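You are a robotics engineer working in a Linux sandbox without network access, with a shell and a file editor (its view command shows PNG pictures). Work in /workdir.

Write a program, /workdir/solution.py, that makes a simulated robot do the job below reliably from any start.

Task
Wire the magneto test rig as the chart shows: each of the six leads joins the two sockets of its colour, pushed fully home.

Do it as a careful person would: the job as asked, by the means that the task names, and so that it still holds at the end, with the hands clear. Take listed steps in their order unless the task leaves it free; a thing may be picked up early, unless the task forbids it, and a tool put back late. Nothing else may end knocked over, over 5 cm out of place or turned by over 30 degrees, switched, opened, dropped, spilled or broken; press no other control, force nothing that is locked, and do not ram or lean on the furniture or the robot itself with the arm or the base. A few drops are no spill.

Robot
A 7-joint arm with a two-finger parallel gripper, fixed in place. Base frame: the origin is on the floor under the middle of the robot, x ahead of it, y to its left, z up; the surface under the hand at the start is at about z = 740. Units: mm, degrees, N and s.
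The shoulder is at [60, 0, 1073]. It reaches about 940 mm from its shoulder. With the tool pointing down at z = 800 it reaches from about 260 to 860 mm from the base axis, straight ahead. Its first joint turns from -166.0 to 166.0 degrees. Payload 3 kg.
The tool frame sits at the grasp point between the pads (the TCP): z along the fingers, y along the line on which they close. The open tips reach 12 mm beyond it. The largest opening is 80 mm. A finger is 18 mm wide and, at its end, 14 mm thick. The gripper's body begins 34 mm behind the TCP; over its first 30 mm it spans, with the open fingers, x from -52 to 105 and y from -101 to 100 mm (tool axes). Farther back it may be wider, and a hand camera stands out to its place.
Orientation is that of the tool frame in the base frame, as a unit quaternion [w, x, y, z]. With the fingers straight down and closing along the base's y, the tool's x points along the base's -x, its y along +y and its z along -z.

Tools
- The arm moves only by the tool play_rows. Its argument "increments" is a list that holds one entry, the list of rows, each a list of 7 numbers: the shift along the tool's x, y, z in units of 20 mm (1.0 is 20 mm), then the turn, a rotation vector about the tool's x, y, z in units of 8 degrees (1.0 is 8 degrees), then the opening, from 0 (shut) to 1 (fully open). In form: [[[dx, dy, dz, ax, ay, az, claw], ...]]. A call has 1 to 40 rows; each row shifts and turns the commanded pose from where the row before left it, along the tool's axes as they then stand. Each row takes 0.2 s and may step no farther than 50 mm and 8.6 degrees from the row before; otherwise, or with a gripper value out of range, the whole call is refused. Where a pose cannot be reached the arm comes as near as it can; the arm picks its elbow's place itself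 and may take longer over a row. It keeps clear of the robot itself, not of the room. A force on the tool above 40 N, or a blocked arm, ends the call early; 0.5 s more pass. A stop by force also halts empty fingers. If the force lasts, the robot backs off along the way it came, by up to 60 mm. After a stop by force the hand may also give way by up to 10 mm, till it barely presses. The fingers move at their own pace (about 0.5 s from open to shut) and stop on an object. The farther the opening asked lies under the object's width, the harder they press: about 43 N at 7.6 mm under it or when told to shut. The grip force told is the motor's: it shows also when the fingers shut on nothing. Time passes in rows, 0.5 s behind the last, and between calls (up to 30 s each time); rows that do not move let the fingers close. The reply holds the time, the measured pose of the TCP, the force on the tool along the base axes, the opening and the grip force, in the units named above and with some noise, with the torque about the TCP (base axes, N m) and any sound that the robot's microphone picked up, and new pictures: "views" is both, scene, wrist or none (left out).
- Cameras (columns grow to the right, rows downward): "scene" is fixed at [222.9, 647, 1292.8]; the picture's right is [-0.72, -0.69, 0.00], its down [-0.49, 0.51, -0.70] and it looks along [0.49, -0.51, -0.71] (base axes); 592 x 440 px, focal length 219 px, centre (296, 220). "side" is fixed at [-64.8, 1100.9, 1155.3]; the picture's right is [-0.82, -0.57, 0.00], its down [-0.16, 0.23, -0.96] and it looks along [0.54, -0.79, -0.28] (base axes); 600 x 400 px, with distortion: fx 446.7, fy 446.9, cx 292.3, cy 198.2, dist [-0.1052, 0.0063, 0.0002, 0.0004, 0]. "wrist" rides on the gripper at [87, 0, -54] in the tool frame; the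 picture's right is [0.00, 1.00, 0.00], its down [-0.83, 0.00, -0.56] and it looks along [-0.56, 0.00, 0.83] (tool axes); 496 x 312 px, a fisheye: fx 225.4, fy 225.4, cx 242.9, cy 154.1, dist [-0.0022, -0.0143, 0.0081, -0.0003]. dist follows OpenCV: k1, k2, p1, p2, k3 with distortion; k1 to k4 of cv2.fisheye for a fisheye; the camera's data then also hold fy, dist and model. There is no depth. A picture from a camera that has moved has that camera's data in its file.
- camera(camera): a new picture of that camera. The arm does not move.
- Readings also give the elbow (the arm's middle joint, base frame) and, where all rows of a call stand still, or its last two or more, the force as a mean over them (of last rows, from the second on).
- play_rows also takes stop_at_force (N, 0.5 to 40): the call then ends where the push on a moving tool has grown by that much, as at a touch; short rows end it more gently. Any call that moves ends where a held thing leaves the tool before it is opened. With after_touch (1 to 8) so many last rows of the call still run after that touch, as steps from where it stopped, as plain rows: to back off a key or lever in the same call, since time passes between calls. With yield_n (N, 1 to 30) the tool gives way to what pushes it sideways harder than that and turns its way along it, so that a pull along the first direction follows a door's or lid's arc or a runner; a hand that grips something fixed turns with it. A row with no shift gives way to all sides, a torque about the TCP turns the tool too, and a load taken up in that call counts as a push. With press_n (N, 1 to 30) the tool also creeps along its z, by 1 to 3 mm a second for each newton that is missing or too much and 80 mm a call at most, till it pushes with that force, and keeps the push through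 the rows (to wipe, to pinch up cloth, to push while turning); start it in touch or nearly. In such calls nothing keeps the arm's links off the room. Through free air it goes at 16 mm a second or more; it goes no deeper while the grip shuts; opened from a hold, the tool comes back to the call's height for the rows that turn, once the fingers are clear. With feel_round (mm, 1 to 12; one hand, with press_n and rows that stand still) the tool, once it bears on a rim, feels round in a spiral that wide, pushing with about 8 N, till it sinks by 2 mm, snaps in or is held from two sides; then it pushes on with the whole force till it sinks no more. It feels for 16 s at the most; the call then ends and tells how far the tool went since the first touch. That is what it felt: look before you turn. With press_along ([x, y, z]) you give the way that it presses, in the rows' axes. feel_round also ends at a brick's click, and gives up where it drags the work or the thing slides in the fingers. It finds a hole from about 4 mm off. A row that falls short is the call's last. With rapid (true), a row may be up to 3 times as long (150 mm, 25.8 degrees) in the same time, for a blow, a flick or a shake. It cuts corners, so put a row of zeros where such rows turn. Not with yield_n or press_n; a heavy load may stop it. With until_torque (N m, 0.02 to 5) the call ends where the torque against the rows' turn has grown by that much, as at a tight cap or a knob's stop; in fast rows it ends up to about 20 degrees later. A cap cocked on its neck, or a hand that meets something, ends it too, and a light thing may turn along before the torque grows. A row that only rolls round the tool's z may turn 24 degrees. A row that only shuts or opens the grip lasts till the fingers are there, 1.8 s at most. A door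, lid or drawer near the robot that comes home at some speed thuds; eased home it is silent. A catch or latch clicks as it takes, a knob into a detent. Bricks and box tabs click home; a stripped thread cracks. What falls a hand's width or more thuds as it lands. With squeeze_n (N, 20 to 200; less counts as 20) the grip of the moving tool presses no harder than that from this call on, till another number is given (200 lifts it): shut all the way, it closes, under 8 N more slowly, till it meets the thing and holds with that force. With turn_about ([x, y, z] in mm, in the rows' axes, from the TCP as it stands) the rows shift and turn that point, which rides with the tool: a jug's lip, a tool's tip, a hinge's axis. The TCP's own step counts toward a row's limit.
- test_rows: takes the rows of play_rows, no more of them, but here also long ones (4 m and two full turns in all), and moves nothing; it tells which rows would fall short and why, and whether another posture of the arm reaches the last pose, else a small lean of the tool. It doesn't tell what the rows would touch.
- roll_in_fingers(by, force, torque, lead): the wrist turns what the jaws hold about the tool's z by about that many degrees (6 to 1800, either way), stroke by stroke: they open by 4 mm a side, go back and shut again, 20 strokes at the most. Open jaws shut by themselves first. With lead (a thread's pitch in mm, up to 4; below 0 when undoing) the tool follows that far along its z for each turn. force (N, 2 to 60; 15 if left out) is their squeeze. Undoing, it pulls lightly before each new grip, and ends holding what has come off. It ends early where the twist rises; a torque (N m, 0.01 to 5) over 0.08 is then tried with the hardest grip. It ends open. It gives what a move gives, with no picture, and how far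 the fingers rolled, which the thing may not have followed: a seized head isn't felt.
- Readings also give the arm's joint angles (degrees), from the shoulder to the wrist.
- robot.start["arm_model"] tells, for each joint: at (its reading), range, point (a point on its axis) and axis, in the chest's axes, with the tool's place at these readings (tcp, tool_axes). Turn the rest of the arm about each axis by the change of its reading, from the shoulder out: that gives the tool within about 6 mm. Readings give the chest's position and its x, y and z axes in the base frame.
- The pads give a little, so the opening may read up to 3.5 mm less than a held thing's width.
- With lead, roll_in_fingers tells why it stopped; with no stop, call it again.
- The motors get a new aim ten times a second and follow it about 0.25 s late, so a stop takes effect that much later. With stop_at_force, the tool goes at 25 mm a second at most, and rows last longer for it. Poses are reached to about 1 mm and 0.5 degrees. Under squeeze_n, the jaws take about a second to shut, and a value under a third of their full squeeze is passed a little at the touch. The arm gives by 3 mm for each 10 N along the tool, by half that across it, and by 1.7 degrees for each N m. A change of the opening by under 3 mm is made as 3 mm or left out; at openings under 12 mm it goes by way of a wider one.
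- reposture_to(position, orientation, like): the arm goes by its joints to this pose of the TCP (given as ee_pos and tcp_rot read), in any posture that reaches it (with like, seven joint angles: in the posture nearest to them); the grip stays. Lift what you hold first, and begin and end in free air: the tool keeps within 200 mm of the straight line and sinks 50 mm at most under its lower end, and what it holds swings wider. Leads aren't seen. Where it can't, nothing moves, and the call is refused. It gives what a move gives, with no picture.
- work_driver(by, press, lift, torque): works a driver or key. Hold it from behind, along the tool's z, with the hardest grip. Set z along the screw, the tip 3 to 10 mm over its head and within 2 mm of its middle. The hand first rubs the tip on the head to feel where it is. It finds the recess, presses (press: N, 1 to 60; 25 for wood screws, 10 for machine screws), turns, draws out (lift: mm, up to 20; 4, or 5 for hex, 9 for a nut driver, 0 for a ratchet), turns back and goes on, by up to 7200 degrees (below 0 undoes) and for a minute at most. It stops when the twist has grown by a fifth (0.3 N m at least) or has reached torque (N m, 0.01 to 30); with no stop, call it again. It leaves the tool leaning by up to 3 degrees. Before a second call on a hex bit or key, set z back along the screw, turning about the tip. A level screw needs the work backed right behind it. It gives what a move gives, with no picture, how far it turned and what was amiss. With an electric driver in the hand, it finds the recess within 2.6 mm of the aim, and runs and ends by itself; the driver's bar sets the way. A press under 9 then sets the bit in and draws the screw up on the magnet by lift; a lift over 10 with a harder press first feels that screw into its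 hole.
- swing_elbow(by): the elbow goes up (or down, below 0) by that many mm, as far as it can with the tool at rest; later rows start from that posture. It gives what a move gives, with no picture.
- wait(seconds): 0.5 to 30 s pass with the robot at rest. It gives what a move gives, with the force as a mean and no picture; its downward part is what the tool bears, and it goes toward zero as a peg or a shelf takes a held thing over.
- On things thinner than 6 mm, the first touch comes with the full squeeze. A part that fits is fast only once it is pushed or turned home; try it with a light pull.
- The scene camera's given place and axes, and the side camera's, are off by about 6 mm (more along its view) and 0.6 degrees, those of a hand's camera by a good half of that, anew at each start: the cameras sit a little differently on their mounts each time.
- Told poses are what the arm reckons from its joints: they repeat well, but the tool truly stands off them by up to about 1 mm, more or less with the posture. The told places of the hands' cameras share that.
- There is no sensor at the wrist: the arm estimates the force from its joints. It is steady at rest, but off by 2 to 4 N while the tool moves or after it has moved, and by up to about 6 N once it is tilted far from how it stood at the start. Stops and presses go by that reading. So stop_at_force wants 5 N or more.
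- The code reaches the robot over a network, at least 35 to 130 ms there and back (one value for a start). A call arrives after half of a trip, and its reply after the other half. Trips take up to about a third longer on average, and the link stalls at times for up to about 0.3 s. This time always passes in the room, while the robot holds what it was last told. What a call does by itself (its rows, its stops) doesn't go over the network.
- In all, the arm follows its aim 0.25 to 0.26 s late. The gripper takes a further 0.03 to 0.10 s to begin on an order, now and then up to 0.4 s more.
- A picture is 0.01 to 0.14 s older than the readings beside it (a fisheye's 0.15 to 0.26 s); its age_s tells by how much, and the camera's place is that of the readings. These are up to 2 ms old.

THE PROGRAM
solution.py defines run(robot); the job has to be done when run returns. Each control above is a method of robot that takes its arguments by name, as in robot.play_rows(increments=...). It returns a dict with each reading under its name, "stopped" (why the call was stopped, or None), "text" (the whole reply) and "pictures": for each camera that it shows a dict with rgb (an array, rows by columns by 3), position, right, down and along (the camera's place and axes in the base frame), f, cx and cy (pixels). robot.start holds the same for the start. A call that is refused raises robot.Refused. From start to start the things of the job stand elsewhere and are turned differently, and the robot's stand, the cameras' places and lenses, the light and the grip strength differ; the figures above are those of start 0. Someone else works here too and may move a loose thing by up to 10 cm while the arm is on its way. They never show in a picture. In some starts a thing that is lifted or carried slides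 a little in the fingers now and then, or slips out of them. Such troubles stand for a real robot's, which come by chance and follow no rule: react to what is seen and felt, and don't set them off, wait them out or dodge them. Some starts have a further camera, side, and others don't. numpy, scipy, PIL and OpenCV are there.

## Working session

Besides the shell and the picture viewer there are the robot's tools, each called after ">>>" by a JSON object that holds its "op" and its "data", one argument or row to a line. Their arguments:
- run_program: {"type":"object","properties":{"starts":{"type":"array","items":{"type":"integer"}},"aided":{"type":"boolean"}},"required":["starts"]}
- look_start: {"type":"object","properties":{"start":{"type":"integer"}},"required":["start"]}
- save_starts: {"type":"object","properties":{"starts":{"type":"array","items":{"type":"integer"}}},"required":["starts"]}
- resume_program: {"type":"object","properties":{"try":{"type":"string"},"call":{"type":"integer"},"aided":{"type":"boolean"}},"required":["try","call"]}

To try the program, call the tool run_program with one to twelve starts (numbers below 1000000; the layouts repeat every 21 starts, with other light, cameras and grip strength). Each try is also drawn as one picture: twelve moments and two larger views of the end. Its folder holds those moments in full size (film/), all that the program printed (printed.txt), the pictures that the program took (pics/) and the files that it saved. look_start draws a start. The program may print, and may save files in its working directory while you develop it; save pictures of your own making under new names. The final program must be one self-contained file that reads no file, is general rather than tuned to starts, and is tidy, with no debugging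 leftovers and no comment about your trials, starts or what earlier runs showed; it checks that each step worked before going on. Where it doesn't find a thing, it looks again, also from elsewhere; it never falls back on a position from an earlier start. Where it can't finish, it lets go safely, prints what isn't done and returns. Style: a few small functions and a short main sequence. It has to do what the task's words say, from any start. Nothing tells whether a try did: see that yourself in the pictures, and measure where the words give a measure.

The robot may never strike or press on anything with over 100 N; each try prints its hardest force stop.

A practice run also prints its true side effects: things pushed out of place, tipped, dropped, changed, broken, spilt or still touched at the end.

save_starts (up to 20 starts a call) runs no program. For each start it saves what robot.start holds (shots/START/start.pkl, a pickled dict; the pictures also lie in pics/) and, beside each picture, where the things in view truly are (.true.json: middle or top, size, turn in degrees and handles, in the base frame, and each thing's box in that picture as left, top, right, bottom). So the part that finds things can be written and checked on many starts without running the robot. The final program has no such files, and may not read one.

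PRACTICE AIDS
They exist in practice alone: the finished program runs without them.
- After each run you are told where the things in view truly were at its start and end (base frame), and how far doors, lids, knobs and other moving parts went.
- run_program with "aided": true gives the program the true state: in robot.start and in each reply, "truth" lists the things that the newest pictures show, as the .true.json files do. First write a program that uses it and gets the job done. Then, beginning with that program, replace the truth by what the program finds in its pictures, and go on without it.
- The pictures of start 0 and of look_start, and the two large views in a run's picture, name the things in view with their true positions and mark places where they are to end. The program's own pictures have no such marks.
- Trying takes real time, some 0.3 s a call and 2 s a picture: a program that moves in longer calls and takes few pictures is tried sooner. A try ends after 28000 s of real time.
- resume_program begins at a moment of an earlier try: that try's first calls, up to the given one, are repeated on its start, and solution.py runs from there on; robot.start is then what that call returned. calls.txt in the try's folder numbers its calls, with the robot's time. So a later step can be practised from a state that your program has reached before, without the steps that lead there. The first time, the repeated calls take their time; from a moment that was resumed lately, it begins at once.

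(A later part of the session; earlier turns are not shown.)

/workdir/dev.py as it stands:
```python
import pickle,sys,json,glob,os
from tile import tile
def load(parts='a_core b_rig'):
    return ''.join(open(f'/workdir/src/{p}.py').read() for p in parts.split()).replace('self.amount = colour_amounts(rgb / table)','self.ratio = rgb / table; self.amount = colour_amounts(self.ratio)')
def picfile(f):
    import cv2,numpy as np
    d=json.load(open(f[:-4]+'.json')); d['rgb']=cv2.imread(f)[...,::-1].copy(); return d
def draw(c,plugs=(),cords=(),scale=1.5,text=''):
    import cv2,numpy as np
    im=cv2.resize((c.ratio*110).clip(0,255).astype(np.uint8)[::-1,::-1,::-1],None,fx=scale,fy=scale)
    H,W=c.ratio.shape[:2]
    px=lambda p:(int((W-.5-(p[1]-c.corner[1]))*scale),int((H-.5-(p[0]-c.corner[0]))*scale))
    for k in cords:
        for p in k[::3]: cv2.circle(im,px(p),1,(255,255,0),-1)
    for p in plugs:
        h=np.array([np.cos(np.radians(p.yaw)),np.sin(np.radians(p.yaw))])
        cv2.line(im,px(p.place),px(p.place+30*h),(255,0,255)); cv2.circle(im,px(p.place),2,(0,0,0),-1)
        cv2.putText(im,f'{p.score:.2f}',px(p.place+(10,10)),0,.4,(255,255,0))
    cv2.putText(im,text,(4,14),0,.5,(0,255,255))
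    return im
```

>>> {"op": "run_program", "data": {
  "starts": [105,106,107,108,109,110,111,112,113,114,115,116]
}}

```text
start 105: the program ran to its end; ended at 1003 s after 702 calls; force stops 0; side effects: none; picture: runs/038_start105/film.png
truly, at the start (base frame, mm): orange lead middle [533.0, 577.0, 742.0]; orange plug middle [541.0, 742.0, 746.0], turned 20.0 degrees; orange plug middle [524.0, 412.0, 746.0], turned 32.0 degrees; blue lead middle [457.0, 466.0, 742.0]; blue plug middle [411.0, 625.0, 746.0], turned 179.0 degrees; blue plug middle [503.0, 308.0, 746.0], turned -179.0 degrees; red lead middle [331.0, 422.0, 742.0]; red plug middle [366.0, 583.0, 746.0], turned 6.0 degrees; red plug middle [296.0, 261.0, 746.0], turned 13.0 degrees; yellow lead middle [366.0, 28.0, 742.0]; yellow plug middle [346.0, 192.0, 746.0], turned 172.0 degrees; yellow plug middle [386.0, -136.0, 746.0], turned 173.0 degrees; green lead middle [391.0, 205.0, 744.0]; green plug middle [379.0, 369.0, 746.0], turned -166.0 degrees; green plug middle [422.0, 44.0, 746.0], turned -76.0 degrees; white lead middle [416.0, 122.0, 744.0]
truly, at the end (base frame, mm): orange lead middle [507.0, 584.0, 759.0]; orange plug middle [566.0, 572.0, 785.0], turned -112.0 degrees; orange plug middle [566.0, 665.0, 785.0], turned 102.0 degrees; blue lead middle [492.0, 440.0, 762.0]; blue plug middle [566.0, 520.0, 785.0], turned -68.0 degrees; blue plug middle [566.0, 346.0, 785.0], turned -156.0 degrees; red lead middle [496.0, 402.0, 763.0]; red plug middle [566.0, 468.0, 785.0], turned -42.0 degrees; red plug middle [566.0, 398.0, 785.0], turned 94.0 degrees; yellow lead middle [488.0, 214.0, 770.0]; yellow plug middle [566.0, 120.0, 785.0], turned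 -89.0 degrees; yellow plug middle [566.0, 294.0, 785.0], turned 103.0 degrees; green lead middle [482.0, 212.0, 762.0]; green plug middle [566.0, 172.0, 785.0], turned -14.0 degrees; green plug middle [566.0, 242.0, 785.0], turned 100.0 degrees; white lead middle [479.0, 30.0, 764.0]
All six leads are wired.

start 106: the program ran to its end; ended at 1088 s after 742 calls; force stops 1, the hardest at 40 N; side effects: none; picture: runs/038_start106/film.png
truly, at the start (base frame, mm): orange lead middle [479.0, 585.0, 742.0]; orange plug middle [498.0, 421.0, 746.0], turned 108.0 degrees; blue lead middle [439.0, 503.0, 742.0]; blue plug middle [459.0, 667.0, 746.0], turned 156.0 degrees; blue plug middle [420.0, 339.0, 746.0], turned 158.0 degrees; red lead middle [349.0, 608.0, 742.0]; red plug middle [395.0, 766.0, 746.0], turned 2.0 degrees; red plug middle [303.0, 449.0, 746.0], turned 9.0 degrees; yellow lead middle [359.0, -21.0, 742.0]; yellow plug middle [378.0, 143.0, 746.0], turned 177.0 degrees; yellow plug middle [339.0, -184.0, 746.0], turned -177.0 degrees; green lead middle [300.0, 110.0, 742.0]; green plug middle [302.0, 276.0, 746.0], turned 31.0 degrees; green plug middle [297.0, -54.0, 746.0], turned 25.0 degrees; white lead middle [390.0, 150.0, 742.0]; white plug middle [378.0, 315.0, 746.0], turned 169.0 degrees
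truly, at the end (base frame, mm): orange lead middle [457.0, 583.0, 760.0]; orange plug middle [516.0, 665.0, 785.0], turned 88.0 degrees; orange plug middle [516.0, 572.0, 785.0], turned 81.0 degrees; blue lead middle [439.0, 439.0, 764.0]; blue plug middle [516.0, 520.0, 785.0], turned -73.0 degrees; blue plug middle [516.0, 346.0, 785.0], turned -148.0 degrees; red lead middle [430.0, 439.0, 763.0]; red plug middle [516.0, 468.0, 785.0], turned -48.0 degrees; red plug middle [516.0, 398.0, 785.0], turned -146.0 degrees; yellow lead middle [441.0, 214.0, 763.0]; yellow plug middle [516.0, 120.0, 785.0], turned -179.0 degrees; yellow plug middle [516.0, 294.0, 785.0], turned -179.0 degrees; green lead middle [429.0, 213.0, 763.0]; green plug middle [516.0, 172.0, 785.0], turned 71.0 degrees; green plug middle [516.0, 242.0, 785.0], turned 91.0 degrees; white lead middle [430.0, 31.0, 763.0]
Trying again: something lies beside the orange lead.
Trying again: something lies beside the orange lead.
All six leads are wired.

start 107: the program ran to its end; ended at 1162 s after 811 calls; force stops 0; side effects: none; picture: runs/038_start107/film.png
truly, at the start (base frame, mm): orange lead middle [510.0, 545.0, 743.0]; orange plug middle [538.0, 707.0, 746.0], turned 85.0 degrees; orange plug middle [491.0, 381.0, 746.0], turned 70.0 degrees; blue lead middle [473.0, 488.0, 742.0]; blue plug middle [535.0, 640.0, 746.0], turned 123.0 degrees; blue plug middle [410.0, 335.0, 746.0], turned 143.0 degrees; red lead middle [331.0, 569.0, 742.0]; red plug middle [334.0, 734.0, 746.0], turned 17.0 degrees; red plug middle [329.0, 404.0, 746.0], turned 24.0 degrees; yellow lead middle [443.0, -92.0, 742.0]; yellow plug middle [419.0, 72.0, 746.0], turned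 174.0 degrees; yellow plug middle [467.0, -255.0, 746.0], turned 175.0 degrees; green lead middle [346.0, 56.0, 742.0]; green plug middle [385.0, 216.0, 746.0], turned 18.0 degrees; green plug middle [307.0, -104.0, 746.0], turned 12.0 degrees; white lead middle [504.0, 110.0, 742.0]
truly, at the end (base frame, mm): orange lead middle [504.0, 535.0, 761.0]; orange plug middle [566.0, 522.0, 785.0], turned -140.0 degrees; orange plug middle [566.0, 615.0, 785.0], turned 112.0 degrees; blue lead middle [490.0, 389.0, 764.0]; blue plug middle [566.0, 470.0, 785.0], turned 130.0 degrees; blue plug middle [566.0, 296.0, 785.0], turned 123.0 degrees; red lead middle [479.0, 389.0, 763.0]; red plug middle [566.0, 348.0, 785.0], turned -75.0 degrees; red plug middle [566.0, 418.0, 785.0], turned 40.0 degrees; yellow lead middle [490.0, 164.0, 764.0]; yellow plug middle [566.0, 70.0, 785.0], turned 72.0 degrees; yellow plug middle [566.0, 244.0, 785.0], turned 102.0 degrees; green lead middle [479.0, 164.0, 764.0]; green plug middle [566.0, 122.0, 785.0], turned 70.0 degrees; green plug middle [566.0, 192.0, 785.0], turned 161.0 degrees; white lead middle [480.0, -18.0, 763.0]
Trying again: the blue plug is no longer where it was.
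Trying again: the blue plug is no longer where it was.
Trying again: the blue plug is no longer where it was.
All six leads are wired.

start 108: the program ran to its end; ended at 935 s after 658 calls; force stops 0; side effects: none; picture: runs/038_start108/film.png
truly, at the start (base frame, mm): orange lead middle [518.0, 402.0, 742.0]; orange plug middle [538.0, 565.0, 746.0], turned 16.0 degrees; orange plug middle [499.0, 238.0, 746.0], turned 28.0 degrees; blue lead middle [450.0, 475.0, 742.0]; blue plug middle [485.0, 636.0, 746.0], turned 150.0 degrees; blue plug middle [415.0, 314.0, 746.0], turned 152.0 degrees; red lead middle [344.0, 558.0, 742.0]; red plug middle [382.0, 718.0, 746.0], turned 5.0 degrees; red plug middle [306.0, 397.0, 746.0], turned 12.0 degrees; yellow lead middle [339.0, 94.0, 742.0]; yellow plug middle [316.0, 257.0, 746.0], turned 173.0 degrees; yellow plug middle [361.0, -69.0, 746.0], turned 174.0 degrees; green lead middle [380.0, 57.0, 742.0]; green plug middle [352.0, 219.0, 746.0], turned 41.0 degrees; green plug middle [409.0, -106.0, 746.0], turned 36.0 degrees; white lead middle [513.0, -33.0, 742.0]
truly, at the end (base frame, mm): orange lead middle [506.0, 534.0, 760.0]; orange plug middle [566.0, 522.0, 785.0], turned -21.0 degrees; orange plug middle [566.0, 615.0, 785.0], turned 99.0 degrees; blue lead middle [490.0, 388.0, 763.0]; blue plug middle [566.0, 296.0, 785.0], turned -80.0 degrees; blue plug middle [566.0, 470.0, 785.0], turned 90.0 degrees; red lead middle [479.0, 389.0, 763.0]; red plug middle [566.0, 348.0, 785.0], turned 64.0 degrees; red plug middle [566.0, 418.0, 785.0], turned 134.0 degrees; yellow lead middle [488.0, 163.0, 769.0]; yellow plug middle [566.0, 70.0, 785.0], turned -46.0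 degrees; yellow plug middle [566.0, 244.0, 785.0], turned 169.0 degrees; green lead middle [479.0, 163.0, 763.0]; green plug middle [566.0, 192.0, 785.0], turned -61.0 degrees; green plug middle [566.0, 122.0, 785.0], turned -130.0 degrees; white lead middle [480.0, -19.0, 763.0]
All six leads are wired.

start 109: the program ran to its end; ended at 993 s after 696 calls; force stops 0; side effects: none; picture: runs/038_start109/film.png
truly, at the start (base frame, mm): orange lead middle [561.0, 504.0, 742.0]; orange plug middle [574.0, 668.0, 746.0], turned 18.0 degrees; orange plug middle [548.0, 339.0, 746.0], turned 30.0 degrees; blue lead middle [508.0, 505.0, 742.0]; blue plug middle [523.0, 669.0, 746.0], turned 157.0 degrees; blue plug middle [492.0, 340.0, 746.0], turned 159.0 degrees; red lead middle [393.0, 559.0, 742.0]; red plug middle [425.0, 720.0, 746.0], turned 7.0 degrees; red plug middle [361.0, 397.0, 746.0], turned 14.0 degrees; yellow lead middle [503.0, -32.0, 742.0]; yellow plug middle [548.0, 127.0, 746.0], turned 149.0 degrees; yellow plug middle [457.0, -190.0, 746.0], turned 150.0 degrees; green lead middle [416.0, 113.0, 742.0]; green plug middle [375.0, 273.0, 746.0], turned 46.0 degrees; green plug middle [457.0, -47.0, 746.0], turned 40.0 degrees; white lead middle [569.0, 99.0, 742.0]
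truly, at the end (base frame, mm): orange lead middle [557.0, 534.0, 759.0]; orange plug middle [616.0, 522.0, 785.0], turned -133.0 degrees; orange plug middle [616.0, 615.0, 785.0], turned 130.0 degrees; blue lead middle [540.0, 389.0, 764.0]; blue plug middle [616.0, 296.0, 785.0], turned 72.0 degrees; blue plug middle [616.0, 470.0, 785.0], turned 95.0 degrees; red lead middle [529.0, 389.0, 763.0]; red plug middle [616.0, 348.0, 785.0], turned 73.0 degrees; red plug middle [616.0, 418.0, 785.0], turned 31.0 degrees; yellow lead middle [539.0, 163.0, 765.0]; yellow plug middle [616.0, 244.0, 785.0], turned -152.0 degrees; yellow plug middle [616.0, 70.0, 785.0], turned -99.0 degrees; green lead middle [529.0, 163.0, 763.0]; green plug middle [616.0, 122.0, 785.0], turned -43.0 degrees; green plug middle [616.0, 192.0, 785.0], turned 64.0 degrees; white lead middle [530.0, -20.0, 763.0]
All six leads are wired.

start 110: the program ran to its end; ended at 907 s after 645 calls; force stops 0; side effects: none; picture: runs/038_start110/film.png
truly, at the start (base frame, mm): orange lead middle [740.0, 17.0, 742.0]; orange plug middle [835.0, 151.0, 746.0], turned -78.0 degrees; orange plug middle [649.0, -120.0, 746.0], turned -68.0 degrees; blue lead middle [752.0, 36.0, 744.0]; blue plug middle [902.0, 105.0, 746.0], turned -30.0 degrees; blue plug middle [596.0, -15.0, 746.0], turned 111.0 degrees; red lead middle [615.0, 66.0, 742.0]; red plug middle [708.0, 201.0, 746.0], turned -17.0 degrees; red plug middle [521.0, -71.0, 746.0], turned -9.0 degrees; yellow lead middle [338.0, -369.0, 744.0]; yellow plug middle [429.0, -232.0, 746.0], turned -69.0 degrees; yellow plug middle [251.0, -510.0, 746.0], turned -122.0 degrees; green lead middle [357.0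, -396.0, 742.0]; green plug middle [471.0, -279.0, 746.0], turned 141.0 degrees; green plug middle [218.0, -479.0, 746.0], turned -96.0 degrees; white lead middle [492.0, -292.0, 742.0]
truly, at the end (base frame, mm): orange lead middle [807.0, 18.0, 760.0]; orange plug middle [906.0, 35.0, 785.0], turned -123.0 degrees; orange plug middle [840.0, -31.0, 785.0], turned 28.0 degrees; blue lead middle [691.0, -71.0, 765.0]; blue plug middle [803.0, -68.0, 785.0], turned -119.0 degrees; blue plug middle [680.0, -191.0, 785.0], turned 132.0 degrees; red lead middle [684.0, -63.0, 764.0]; red plug middle [717.0, -154.0, 785.0], turned -92.0 degrees; red plug middle [766.0, -104.0, 785.0], turned -19.0 degrees; yellow lead middle [534.0, -231.0, 763.0]; yellow plug middle [520.0, -351.0, 785.0], turned 79.0 degrees; yellow plug middle [643.0, -227.0, 785.0], turned 78.0 degrees; green lead middle [525.0, -223.0, 763.0]; green plug middle [607.0, -264.0, 785.0], turned 151.0 degrees; green plug middle [557.0, -314.0, 785.0], turned 66.0 degrees; white lead middle [397.0, -353.0, 763.0]
All six leads are wired.

start 111: the program ran to its end; ended at 967 s after 649 calls; force stops 0; side effects: none; picture: runs/038_start111/film.png
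truly, at the start (base frame, mm): orange lead middle [554.0, 457.0, 742.0]; orange plug middle [569.0, 621.0, 746.0], turned 18.0 degrees; orange plug middle [540.0, 292.0, 746.0], turned 30.0 degrees; blue lead middle [458.0, 492.0, 742.0]; blue plug middle [454.0, 657.0, 746.0], turned 164.0 degrees; blue plug middle [462.0, 327.0, 746.0], turned 125.0 degrees; red lead middle [463.0, 404.0, 744.0]; red plug middle [479.0, 568.0, 746.0], turned 95.0 degrees; red plug middle [468.0, 239.0, 746.0], turned 121.0 degrees; yellow lead middle [350.0, -19.0, 742.0]; yellow plug middle [350.0, 146.0, 746.0], turned 166.0 degrees; yellow plug middle [351.0, -184.0, 746.0], turned 167.0 degrees; green lead middle [411.0, 89.0, 742.0]; green plug middle [363.0, 247.0, 746.0], turned 48.0 degrees; green plug middle [459.0, -69.0, 746.0], turned 43.0 degrees; white lead middle [584.0, -73.0, 742.0]
truly, at the end (base frame, mm): orange lead middle [554.0, 486.0, 762.0]; orange plug middle [616.0, 472.0, 785.0], turned -153.0 degrees; orange plug middle [616.0, 565.0, 785.0], turned 153.0 degrees; blue lead middle [538.0, 338.0, 766.0]; blue plug middle [616.0, 246.0, 785.0], turned -2.0 degrees; blue plug middle [616.0, 420.0, 785.0], turned -55.0 degrees; red lead middle [527.0, 335.0, 764.0]; red plug middle [616.0, 298.0, 785.0], turned -2.0 degrees; red plug middle [616.0, 368.0, 785.0], turned 167.0 degrees; yellow lead middle [537.0, 113.0, 770.0]; yellow plug middle [616.0, 20.0, 785.0], turned 19.0 degrees; yellow plug middle [616.0, 194.0, 785.0], turned 129.0 degrees; green lead middle [528.0, 112.0, 763.0]; green plug middle [616.0, 142.0, 785.0], turned -23.0 degrees; green plug middle [616.0, 72.0, 785.0], turned -35.0 degrees; white lead middle [530.0, -69.0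, 763.0]
All six leads are wired.

start 112: the program ran to its end; ended at 1021 s after 711 calls; force stops 0; side effects: none; picture: runs/038_start112/film.png
truly, at the start (base frame, mm): orange lead middle [328.0, 517.0, 743.0]; orange plug middle [258.0, 666.0, 746.0], turned -106.0 degrees; orange plug middle [388.0, 364.0, 746.0], turned -73.0 degrees; blue lead middle [340.0, 515.0, 744.0]; blue plug middle [190.0, 580.0, 746.0], turned -68.0 degrees; blue plug middle [466.0, 417.0, 746.0], turned 58.0 degrees; red lead middle [351.0, 413.0, 742.0]; red plug middle [225.0, 519.0, 746.0], turned -17.0 degrees; red plug middle [478.0, 307.0, 746.0], turned 3.0 degrees; yellow lead middle [545.0, 52.0, 744.0]; yellow plug middle [469.0, 197.0, 746.0], turned -101.0 degrees; yellow plug middle [647.0, -77.0, 746.0], turned 73.0 degrees; green lead middle [534.0, 98.0, 742.0]; green plug middle [388.0, 172.0, 746.0], turned 40.0 degrees; green plug middle [680.0, 26.0, 746.0], turned 10.0 degrees; white lead middle [670.0, 222.0, 742.0]
truly, at the end (base frame, mm): orange lead middle [287.0, 534.0, 764.0]; orange plug middle [319.0, 623.0, 785.0], turned -30.0 degrees; orange plug middle [385.0, 557.0, 785.0], turned -35.0 degrees; blue lead middle [424.0, 408.0, 765.0]; blue plug middle [544.0, 397.0, 785.0], turned 87.0 degrees; blue plug middle [421.0, 520.0, 785.0], turned 154.0 degrees; red lead middle [418.0, 399.0, 764.0]; red plug middle [508.0, 434.0, 785.0], turned -17.0 degrees; red plug middle [458.0, 484.0, 785.0], turned 177.0 degrees; yellow lead middle [583.0, 248.0, 770.0]; yellow plug middle [581.0, 361.0, 785.0], turned -16.0 degrees; yellow plug middle [704.0, 238.0, 785.0], turned 26.0 degrees; green lead middle [577.0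, 242.0, 763.0]; green plug middle [668.0, 274.0, 785.0], turned 126.0 degrees; green plug middle [618.0, 324.0, 785.0], turned -154.0 degrees; white lead middle [707.0, 114.0, 763.0]
Trying again: the orange lead was not gripped well.
All six leads are wired.

start 113: the program ran to its end; ended at 942 s after 618 calls; force stops 0; side effects: none; picture: runs/038_start113/film.png
truly, at the start (base frame, mm): orange lead middle [425.0, 537.0, 742.0]; orange plug middle [408.0, 701.0, 746.0], turned 29.0 degrees; orange plug middle [443.0, 373.0, 746.0], turned 41.0 degrees; blue lead middle [346.0, 485.0, 744.0]; blue plug middle [368.0, 646.0, 746.0], turned -127.0 degrees; blue plug middle [345.0, 320.0, 746.0], turned -8.0 degrees; red lead middle [340.0, 547.0, 742.0]; red plug middle [291.0, 704.0, 746.0], turned 16.0 degrees; red plug middle [389.0, 390.0, 746.0], turned 24.0 degrees; yellow lead middle [318.0, -54.0, 744.0]; yellow plug middle [377.0, 100.0, 746.0], turned -111.0 degrees; yellow plug middle [259.0, -208.0, 746.0], turned 147.0 degrees; green lead middle [418.0, 66.0, 742.0]; green plug middle [375.0, 226.0, 746.0], turned 73.0 degrees; green plug middle [461.0, -93.0, 746.0], turned 50.0 degrees; white lead middle [338.0, 83.0, 742.0]
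truly, at the end (base frame, mm): orange lead middle [457.0, 535.0, 760.0]; orange plug middle [516.0, 615.0, 785.0], turned -80.0 degrees; orange plug middle [516.0, 522.0, 785.0], turned 41.0 degrees; blue lead middle [438.0, 389.0, 766.0]; blue plug middle [516.0, 296.0, 785.0], turned 41.0 degrees; blue plug middle [516.0, 470.0, 785.0], turned 44.0 degrees; red lead middle [428.0, 389.0, 764.0]; red plug middle [516.0, 348.0, 785.0], turned -52.0 degrees; red plug middle [516.0, 418.0, 785.0], turned 98.0 degrees; yellow lead middle [437.0, 163.0, 769.0]; yellow plug middle [516.0, 70.0, 785.0], turned 66.0 degrees; yellow plug middle [516.0, 244.0, 785.0], turned 142.0 degrees; green lead middle [429.0, 163.0, 763.0]; green plug middle [516.0, 122.0, 785.0], turned -13.0 degrees; green plug middle [516.0, 192.0, 785.0], turned 129.0 degrees; white lead middle [430.0, -19.0, 763.0]
All six leads are wired.

start 114: the program ran to its end; ended at 945 s after 631 calls; force stops 0; side effects: none; picture: runs/038_start114/film.png
truly, at the start (base frame, mm): orange lead middle [522.0, 545.0, 742.0]; orange plug middle [499.0, 708.0, 746.0], turned 31.0 degrees; orange plug middle [546.0, 382.0, 746.0], turned 43.0 degrees; blue lead middle [409.0, 500.0, 742.0]; blue plug middle [396.0, 664.0, 746.0], turned 167.0 degrees; blue plug middle [422.0, 335.0, 746.0], turned 169.0 degrees; red lead middle [323.0, 447.0, 742.0]; red plug middle [310.0, 611.0, 746.0], turned 23.0 degrees; red plug middle [337.0, 282.0, 746.0], turned 30.0 degrees; yellow lead middle [428.0, -50.0, 742.0]; yellow plug middle [478.0, 107.0, 746.0], turned 77.0 degrees; yellow plug middle [381.0, -209.0, 746.0], turned 76.0 degrees; green lead middle [425.0, 62.0, 744.0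]; green plug middle [416.0, 227.0, 746.0], turned 172.0 degrees; green plug middle [439.0, -102.0, 746.0], turned -82.0 degrees; white lead middle [487.0, 21.0, 742.0]
truly, at the end (base frame, mm): orange lead middle [506.0, 534.0, 762.0]; orange plug middle [566.0, 615.0, 785.0], turned -36.0 degrees; orange plug middle [566.0, 522.0, 785.0], turned -4.0 degrees; blue lead middle [489.0, 389.0, 766.0]; blue plug middle [566.0, 296.0, 785.0], turned -77.0 degrees; blue plug middle [566.0, 470.0, 785.0], turned 87.0 degrees; red lead middle [479.0, 389.0, 764.0]; red plug middle [566.0, 348.0, 785.0], turned -55.0 degrees; red plug middle [566.0, 418.0, 785.0], turned 65.0 degrees; yellow lead middle [488.0, 164.0, 770.0]; yellow plug middle [566.0, 70.0, 785.0], turned 159.0 degrees; yellow plug middle [566.0, 244.0, 785.0], turned 100.0 degrees; green lead middle [479.0, 161.0, 763.0]; green plug middle [566.0, 122.0, 785.0], turned 79.0 degrees; green plug middle [566.0, 192.0, 785.0], turned 128.0 degrees; white lead middle [480.0, -18.0, 763.0]
All six leads are wired.

start 115: the program ran to its end; ended at 932 s after 653 calls; force stops 0; side effects: none; picture: runs/038_start115/film.png
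truly, at the start (base frame, mm): orange lead middle [463.0, 443.0, 742.0]; orange plug middle [475.0, 606.0, 746.0], turned -170.0 degrees; orange plug middle [418.0, 286.0, 746.0], turned -31.0 degrees; blue lead middle [413.0, 448.0, 744.0]; blue plug middle [361.0, 604.0, 746.0], turned 89.0 degrees; blue plug middle [472.0, 294.0, 746.0], turned -67.0 degrees; red lead middle [325.0, 530.0, 742.0]; red plug middle [369.0, 689.0, 746.0], turned 64.0 degrees; red plug middle [284.0, 370.0, 746.0], turned 78.0 degrees; yellow lead middle [308.0, 88.0, 742.0]; yellow plug middle [293.0, 253.0, 746.0], turned 171.0 degrees; yellow plug middle [324.0, -76.0, 746.0], turned 172.0 degrees; green lead middle [413.0, -89.0, 742.0]; green plug middle [452.0, 71.0, 746.0], turned 18.0 degrees; green plug middle [374.0, -249.0, 746.0], turned 12.0 degrees; white lead middle [371.0, 63.0, 742.0]
truly, at the end (base frame, mm): orange lead middle [455.0, 484.0, 760.0]; orange plug middle [516.0, 472.0, 785.0], turned -117.0 degrees; orange plug middle [516.0, 565.0, 785.0], turned 130.0 degrees; blue lead middle [437.0, 338.0, 768.0]; blue plug middle [516.0, 246.0, 785.0], turned 70.0 degrees; blue plug middle [516.0, 420.0, 785.0], turned 40.0 degrees; red lead middle [430.0, 339.0, 762.0]; red plug middle [516.0, 368.0, 785.0], turned -86.0 degrees; red plug middle [516.0, 298.0, 785.0], turned -113.0 degrees; yellow lead middle [438.0, 113.0, 769.0]; yellow plug middle [516.0, 20.0, 785.0], turned 42.0 degrees; yellow plug middle [516.0, 194.0, 785.0], turned 115.0 degrees; green lead middle [429.0, 113.0, 763.0]; green plug middle [516.0, 142.0, 785.0], turned -20.0 degrees; green plug middle [516.0, 72.0, 785.0], turned -132.0 degrees; white lead middle [430.0, -69.0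, 764.0]
All six leads are wired.

start 116: the program ran to its end; ended at 1196 s after 809 calls; force stops 0; side effects: none; picture: runs/038_start116/film.png
truly, at the start (base frame, mm): orange lead middle [491.0, 444.0, 742.0]; orange plug middle [494.0, 609.0, 746.0], turned 22.0 degrees; orange plug middle [490.0, 279.0, 746.0], turned 34.0 degrees; blue lead middle [450.0, 446.0, 742.0]; blue plug middle [442.0, 611.0, 746.0], turned 165.0 degrees; blue plug middle [458.0, 282.0, 746.0], turned 167.0 degrees; red lead middle [398.0, 538.0, 742.0]; red plug middle [413.0, 702.0, 746.0], turned 12.0 degrees; red plug middle [382.0, 373.0, 746.0], turned 20.0 degrees; yellow lead middle [405.0, -76.0, 744.0]; yellow plug middle [467.0, 75.0, 746.0], turned -120.0 degrees; yellow plug middle [370.0, -237.0, 746.0], turned 40.0 degrees; green lead middle [349.0, 30.0, 742.0]; green plug middle [371.0, 194.0, 746.0], turned 24.0 degrees; green plug middle [326.0, -133.0, 746.0], turned 18.0 degrees; white lead middle [430.0, -11.0, 742.0]
truly, at the end (base frame, mm): orange lead middle [457.0, 483.0, 762.0]; orange plug middle [516.0, 565.0, 785.0], turned -78.0 degrees; orange plug middle [516.0, 472.0, 785.0], turned 13.0 degrees; blue lead middle [449.0, 324.0, 772.0]; blue plug middle [516.0, 420.0, 785.0], turned -77.0 degrees; blue plug middle [516.0, 246.0, 785.0], turned -4.0 degrees; red lead middle [431.0, 344.0, 762.0]; red plug middle [516.0, 368.0, 785.0], turned -62.0 degrees; red plug middle [516.0, 298.0, 785.0], turned -148.0 degrees; yellow lead middle [439.0, 112.0, 765.0]; yellow plug middle [516.0, 20.0, 785.0], turned 54.0 degrees; yellow plug middle [516.0, 194.0, 785.0], turned 111.0 degrees; green lead middle [429.0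, 113.0, 763.0]; green plug middle [516.0, 72.0, 785.0], turned 89.0 degrees; green plug middle [516.0, 142.0, 785.0], turned 99.0 degrees; white lead middle [430.0, -68.0, 763.0]
Trying again: the orange lead was not gripped well.
Trying again: the blue lead was not gripped well.
All six leads are wired.
```

```bash
cd /workdir && cmp solution.py sol_038.py && echo same && ls runs | tail -13 && ls runs/038_start106 && ls runs/038_start106/pics | tail -8 && cat runs/038_start106/pics/$(ls runs/038_start106/pics | grep json | tail -1) | head -c 700; echo; cat t_end.py | head -30
```

```text
same
037_start95
038_start105
038_start106
038_start107
038_start108
038_start109
038_start110
038_start111
038_start112
038_start113
038_start114
038_start115
038_start116
calls.txt
film
film.png
pics
printed.txt
solution.py
785_wrist.json
785_wrist.png
788_wrist.json
788_wrist.png
791_wrist.json
791_wrist.png
794_wrist.json
794_wrist.png
{"position": [373.6, -26.5, 909.5], "right": [0.0005, 1.0, -0.0004], "down": [0.7136, -0.0002, 0.7006], "along": [0.7006, -0.0006, -0.7136], "f": 225.4, "cx": 242.9, "cy": 154.1, "fy": 225.4, "dist": [-0.0022, -0.0143, 0.0081, -0.0003], "model": "fisheye", "age_s": 0.177}
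from dev import *
exec(load('a_core b_rig c_see'))
E=[]
for d in sys.argv[1:]:
    E+=[(d,l) for l in pickle.load(open(f'runs/{d}/log.pkl','rb')) if l['tag']=='end' and l['r']]
E.sort(key=lambda e:e[1]['r'])
r=np.array([e[1]['r'] for e in E]); print(len(r),np.percentile(r,[0,5,25,50,75,95,100]))
ims=[]
for d,l in E[:9]+E[len(E)//2:len(E)//2+3]+E[-12:]:
    v=View(*l['views'][0][:3]); s=l['socket']
    x,y=np.meshgrid(s[0]-np.arange(-15,50,.25),s[1]+np.arange(22,-22,-.25),indexing='ij')
    im=np.ascontiguousarray(v.colours(np.stack([x,y,np.full(x.shape,s[2]-5.5)],-1)).astype(np.uint8)[...,::-1])
    im=cv2.convertScaleAbs(im,alpha=1.5)
    k=int((l['r']+15)*4); cv2.line(im,(0,k),(30,k),(0,255,255)); k=40*4; cv2.line(im,(150,k),(176,k),(255,255,0))
    cv2.putText(im,f"{d[9:]} {s[1]:.0f} {l['r']}",(2,12),0,.45,(255,255,255)); ims.append(im)
cv2.imwrite('v/a.png',tile(ims,8))
```

```bash
cd /workdir && cat > t_last.py <<'E'
import cv2,glob,sys,numpy as np
rows=[]
for d in sorted(glob.glob(f'runs/{sys.argv[1]}_*')):
    F=sorted(glob.glob(d+'/pics/*_wrist.png'),key=lambda f:int(f.split('/')[-1].split('_')[0]))[-12:]
    ims=[cv2.resize(cv2.convertScaleAbs(cv2.imread(f)[120:200,208:278],alpha=1.4),None,fx=1.5,fy=1.3,interpolation=cv2.INTER_CUBIC) for f in F]
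    r=np.hstack(ims); cv2.putText(r,d.split('start')[1],(2,14),0,.5,(0,255,255),2); rows.append(r)
cv2.imwrite('v/a.png',np.vstack(rows))
E
python3 t_last.py 038
```

```text
(no output)
```

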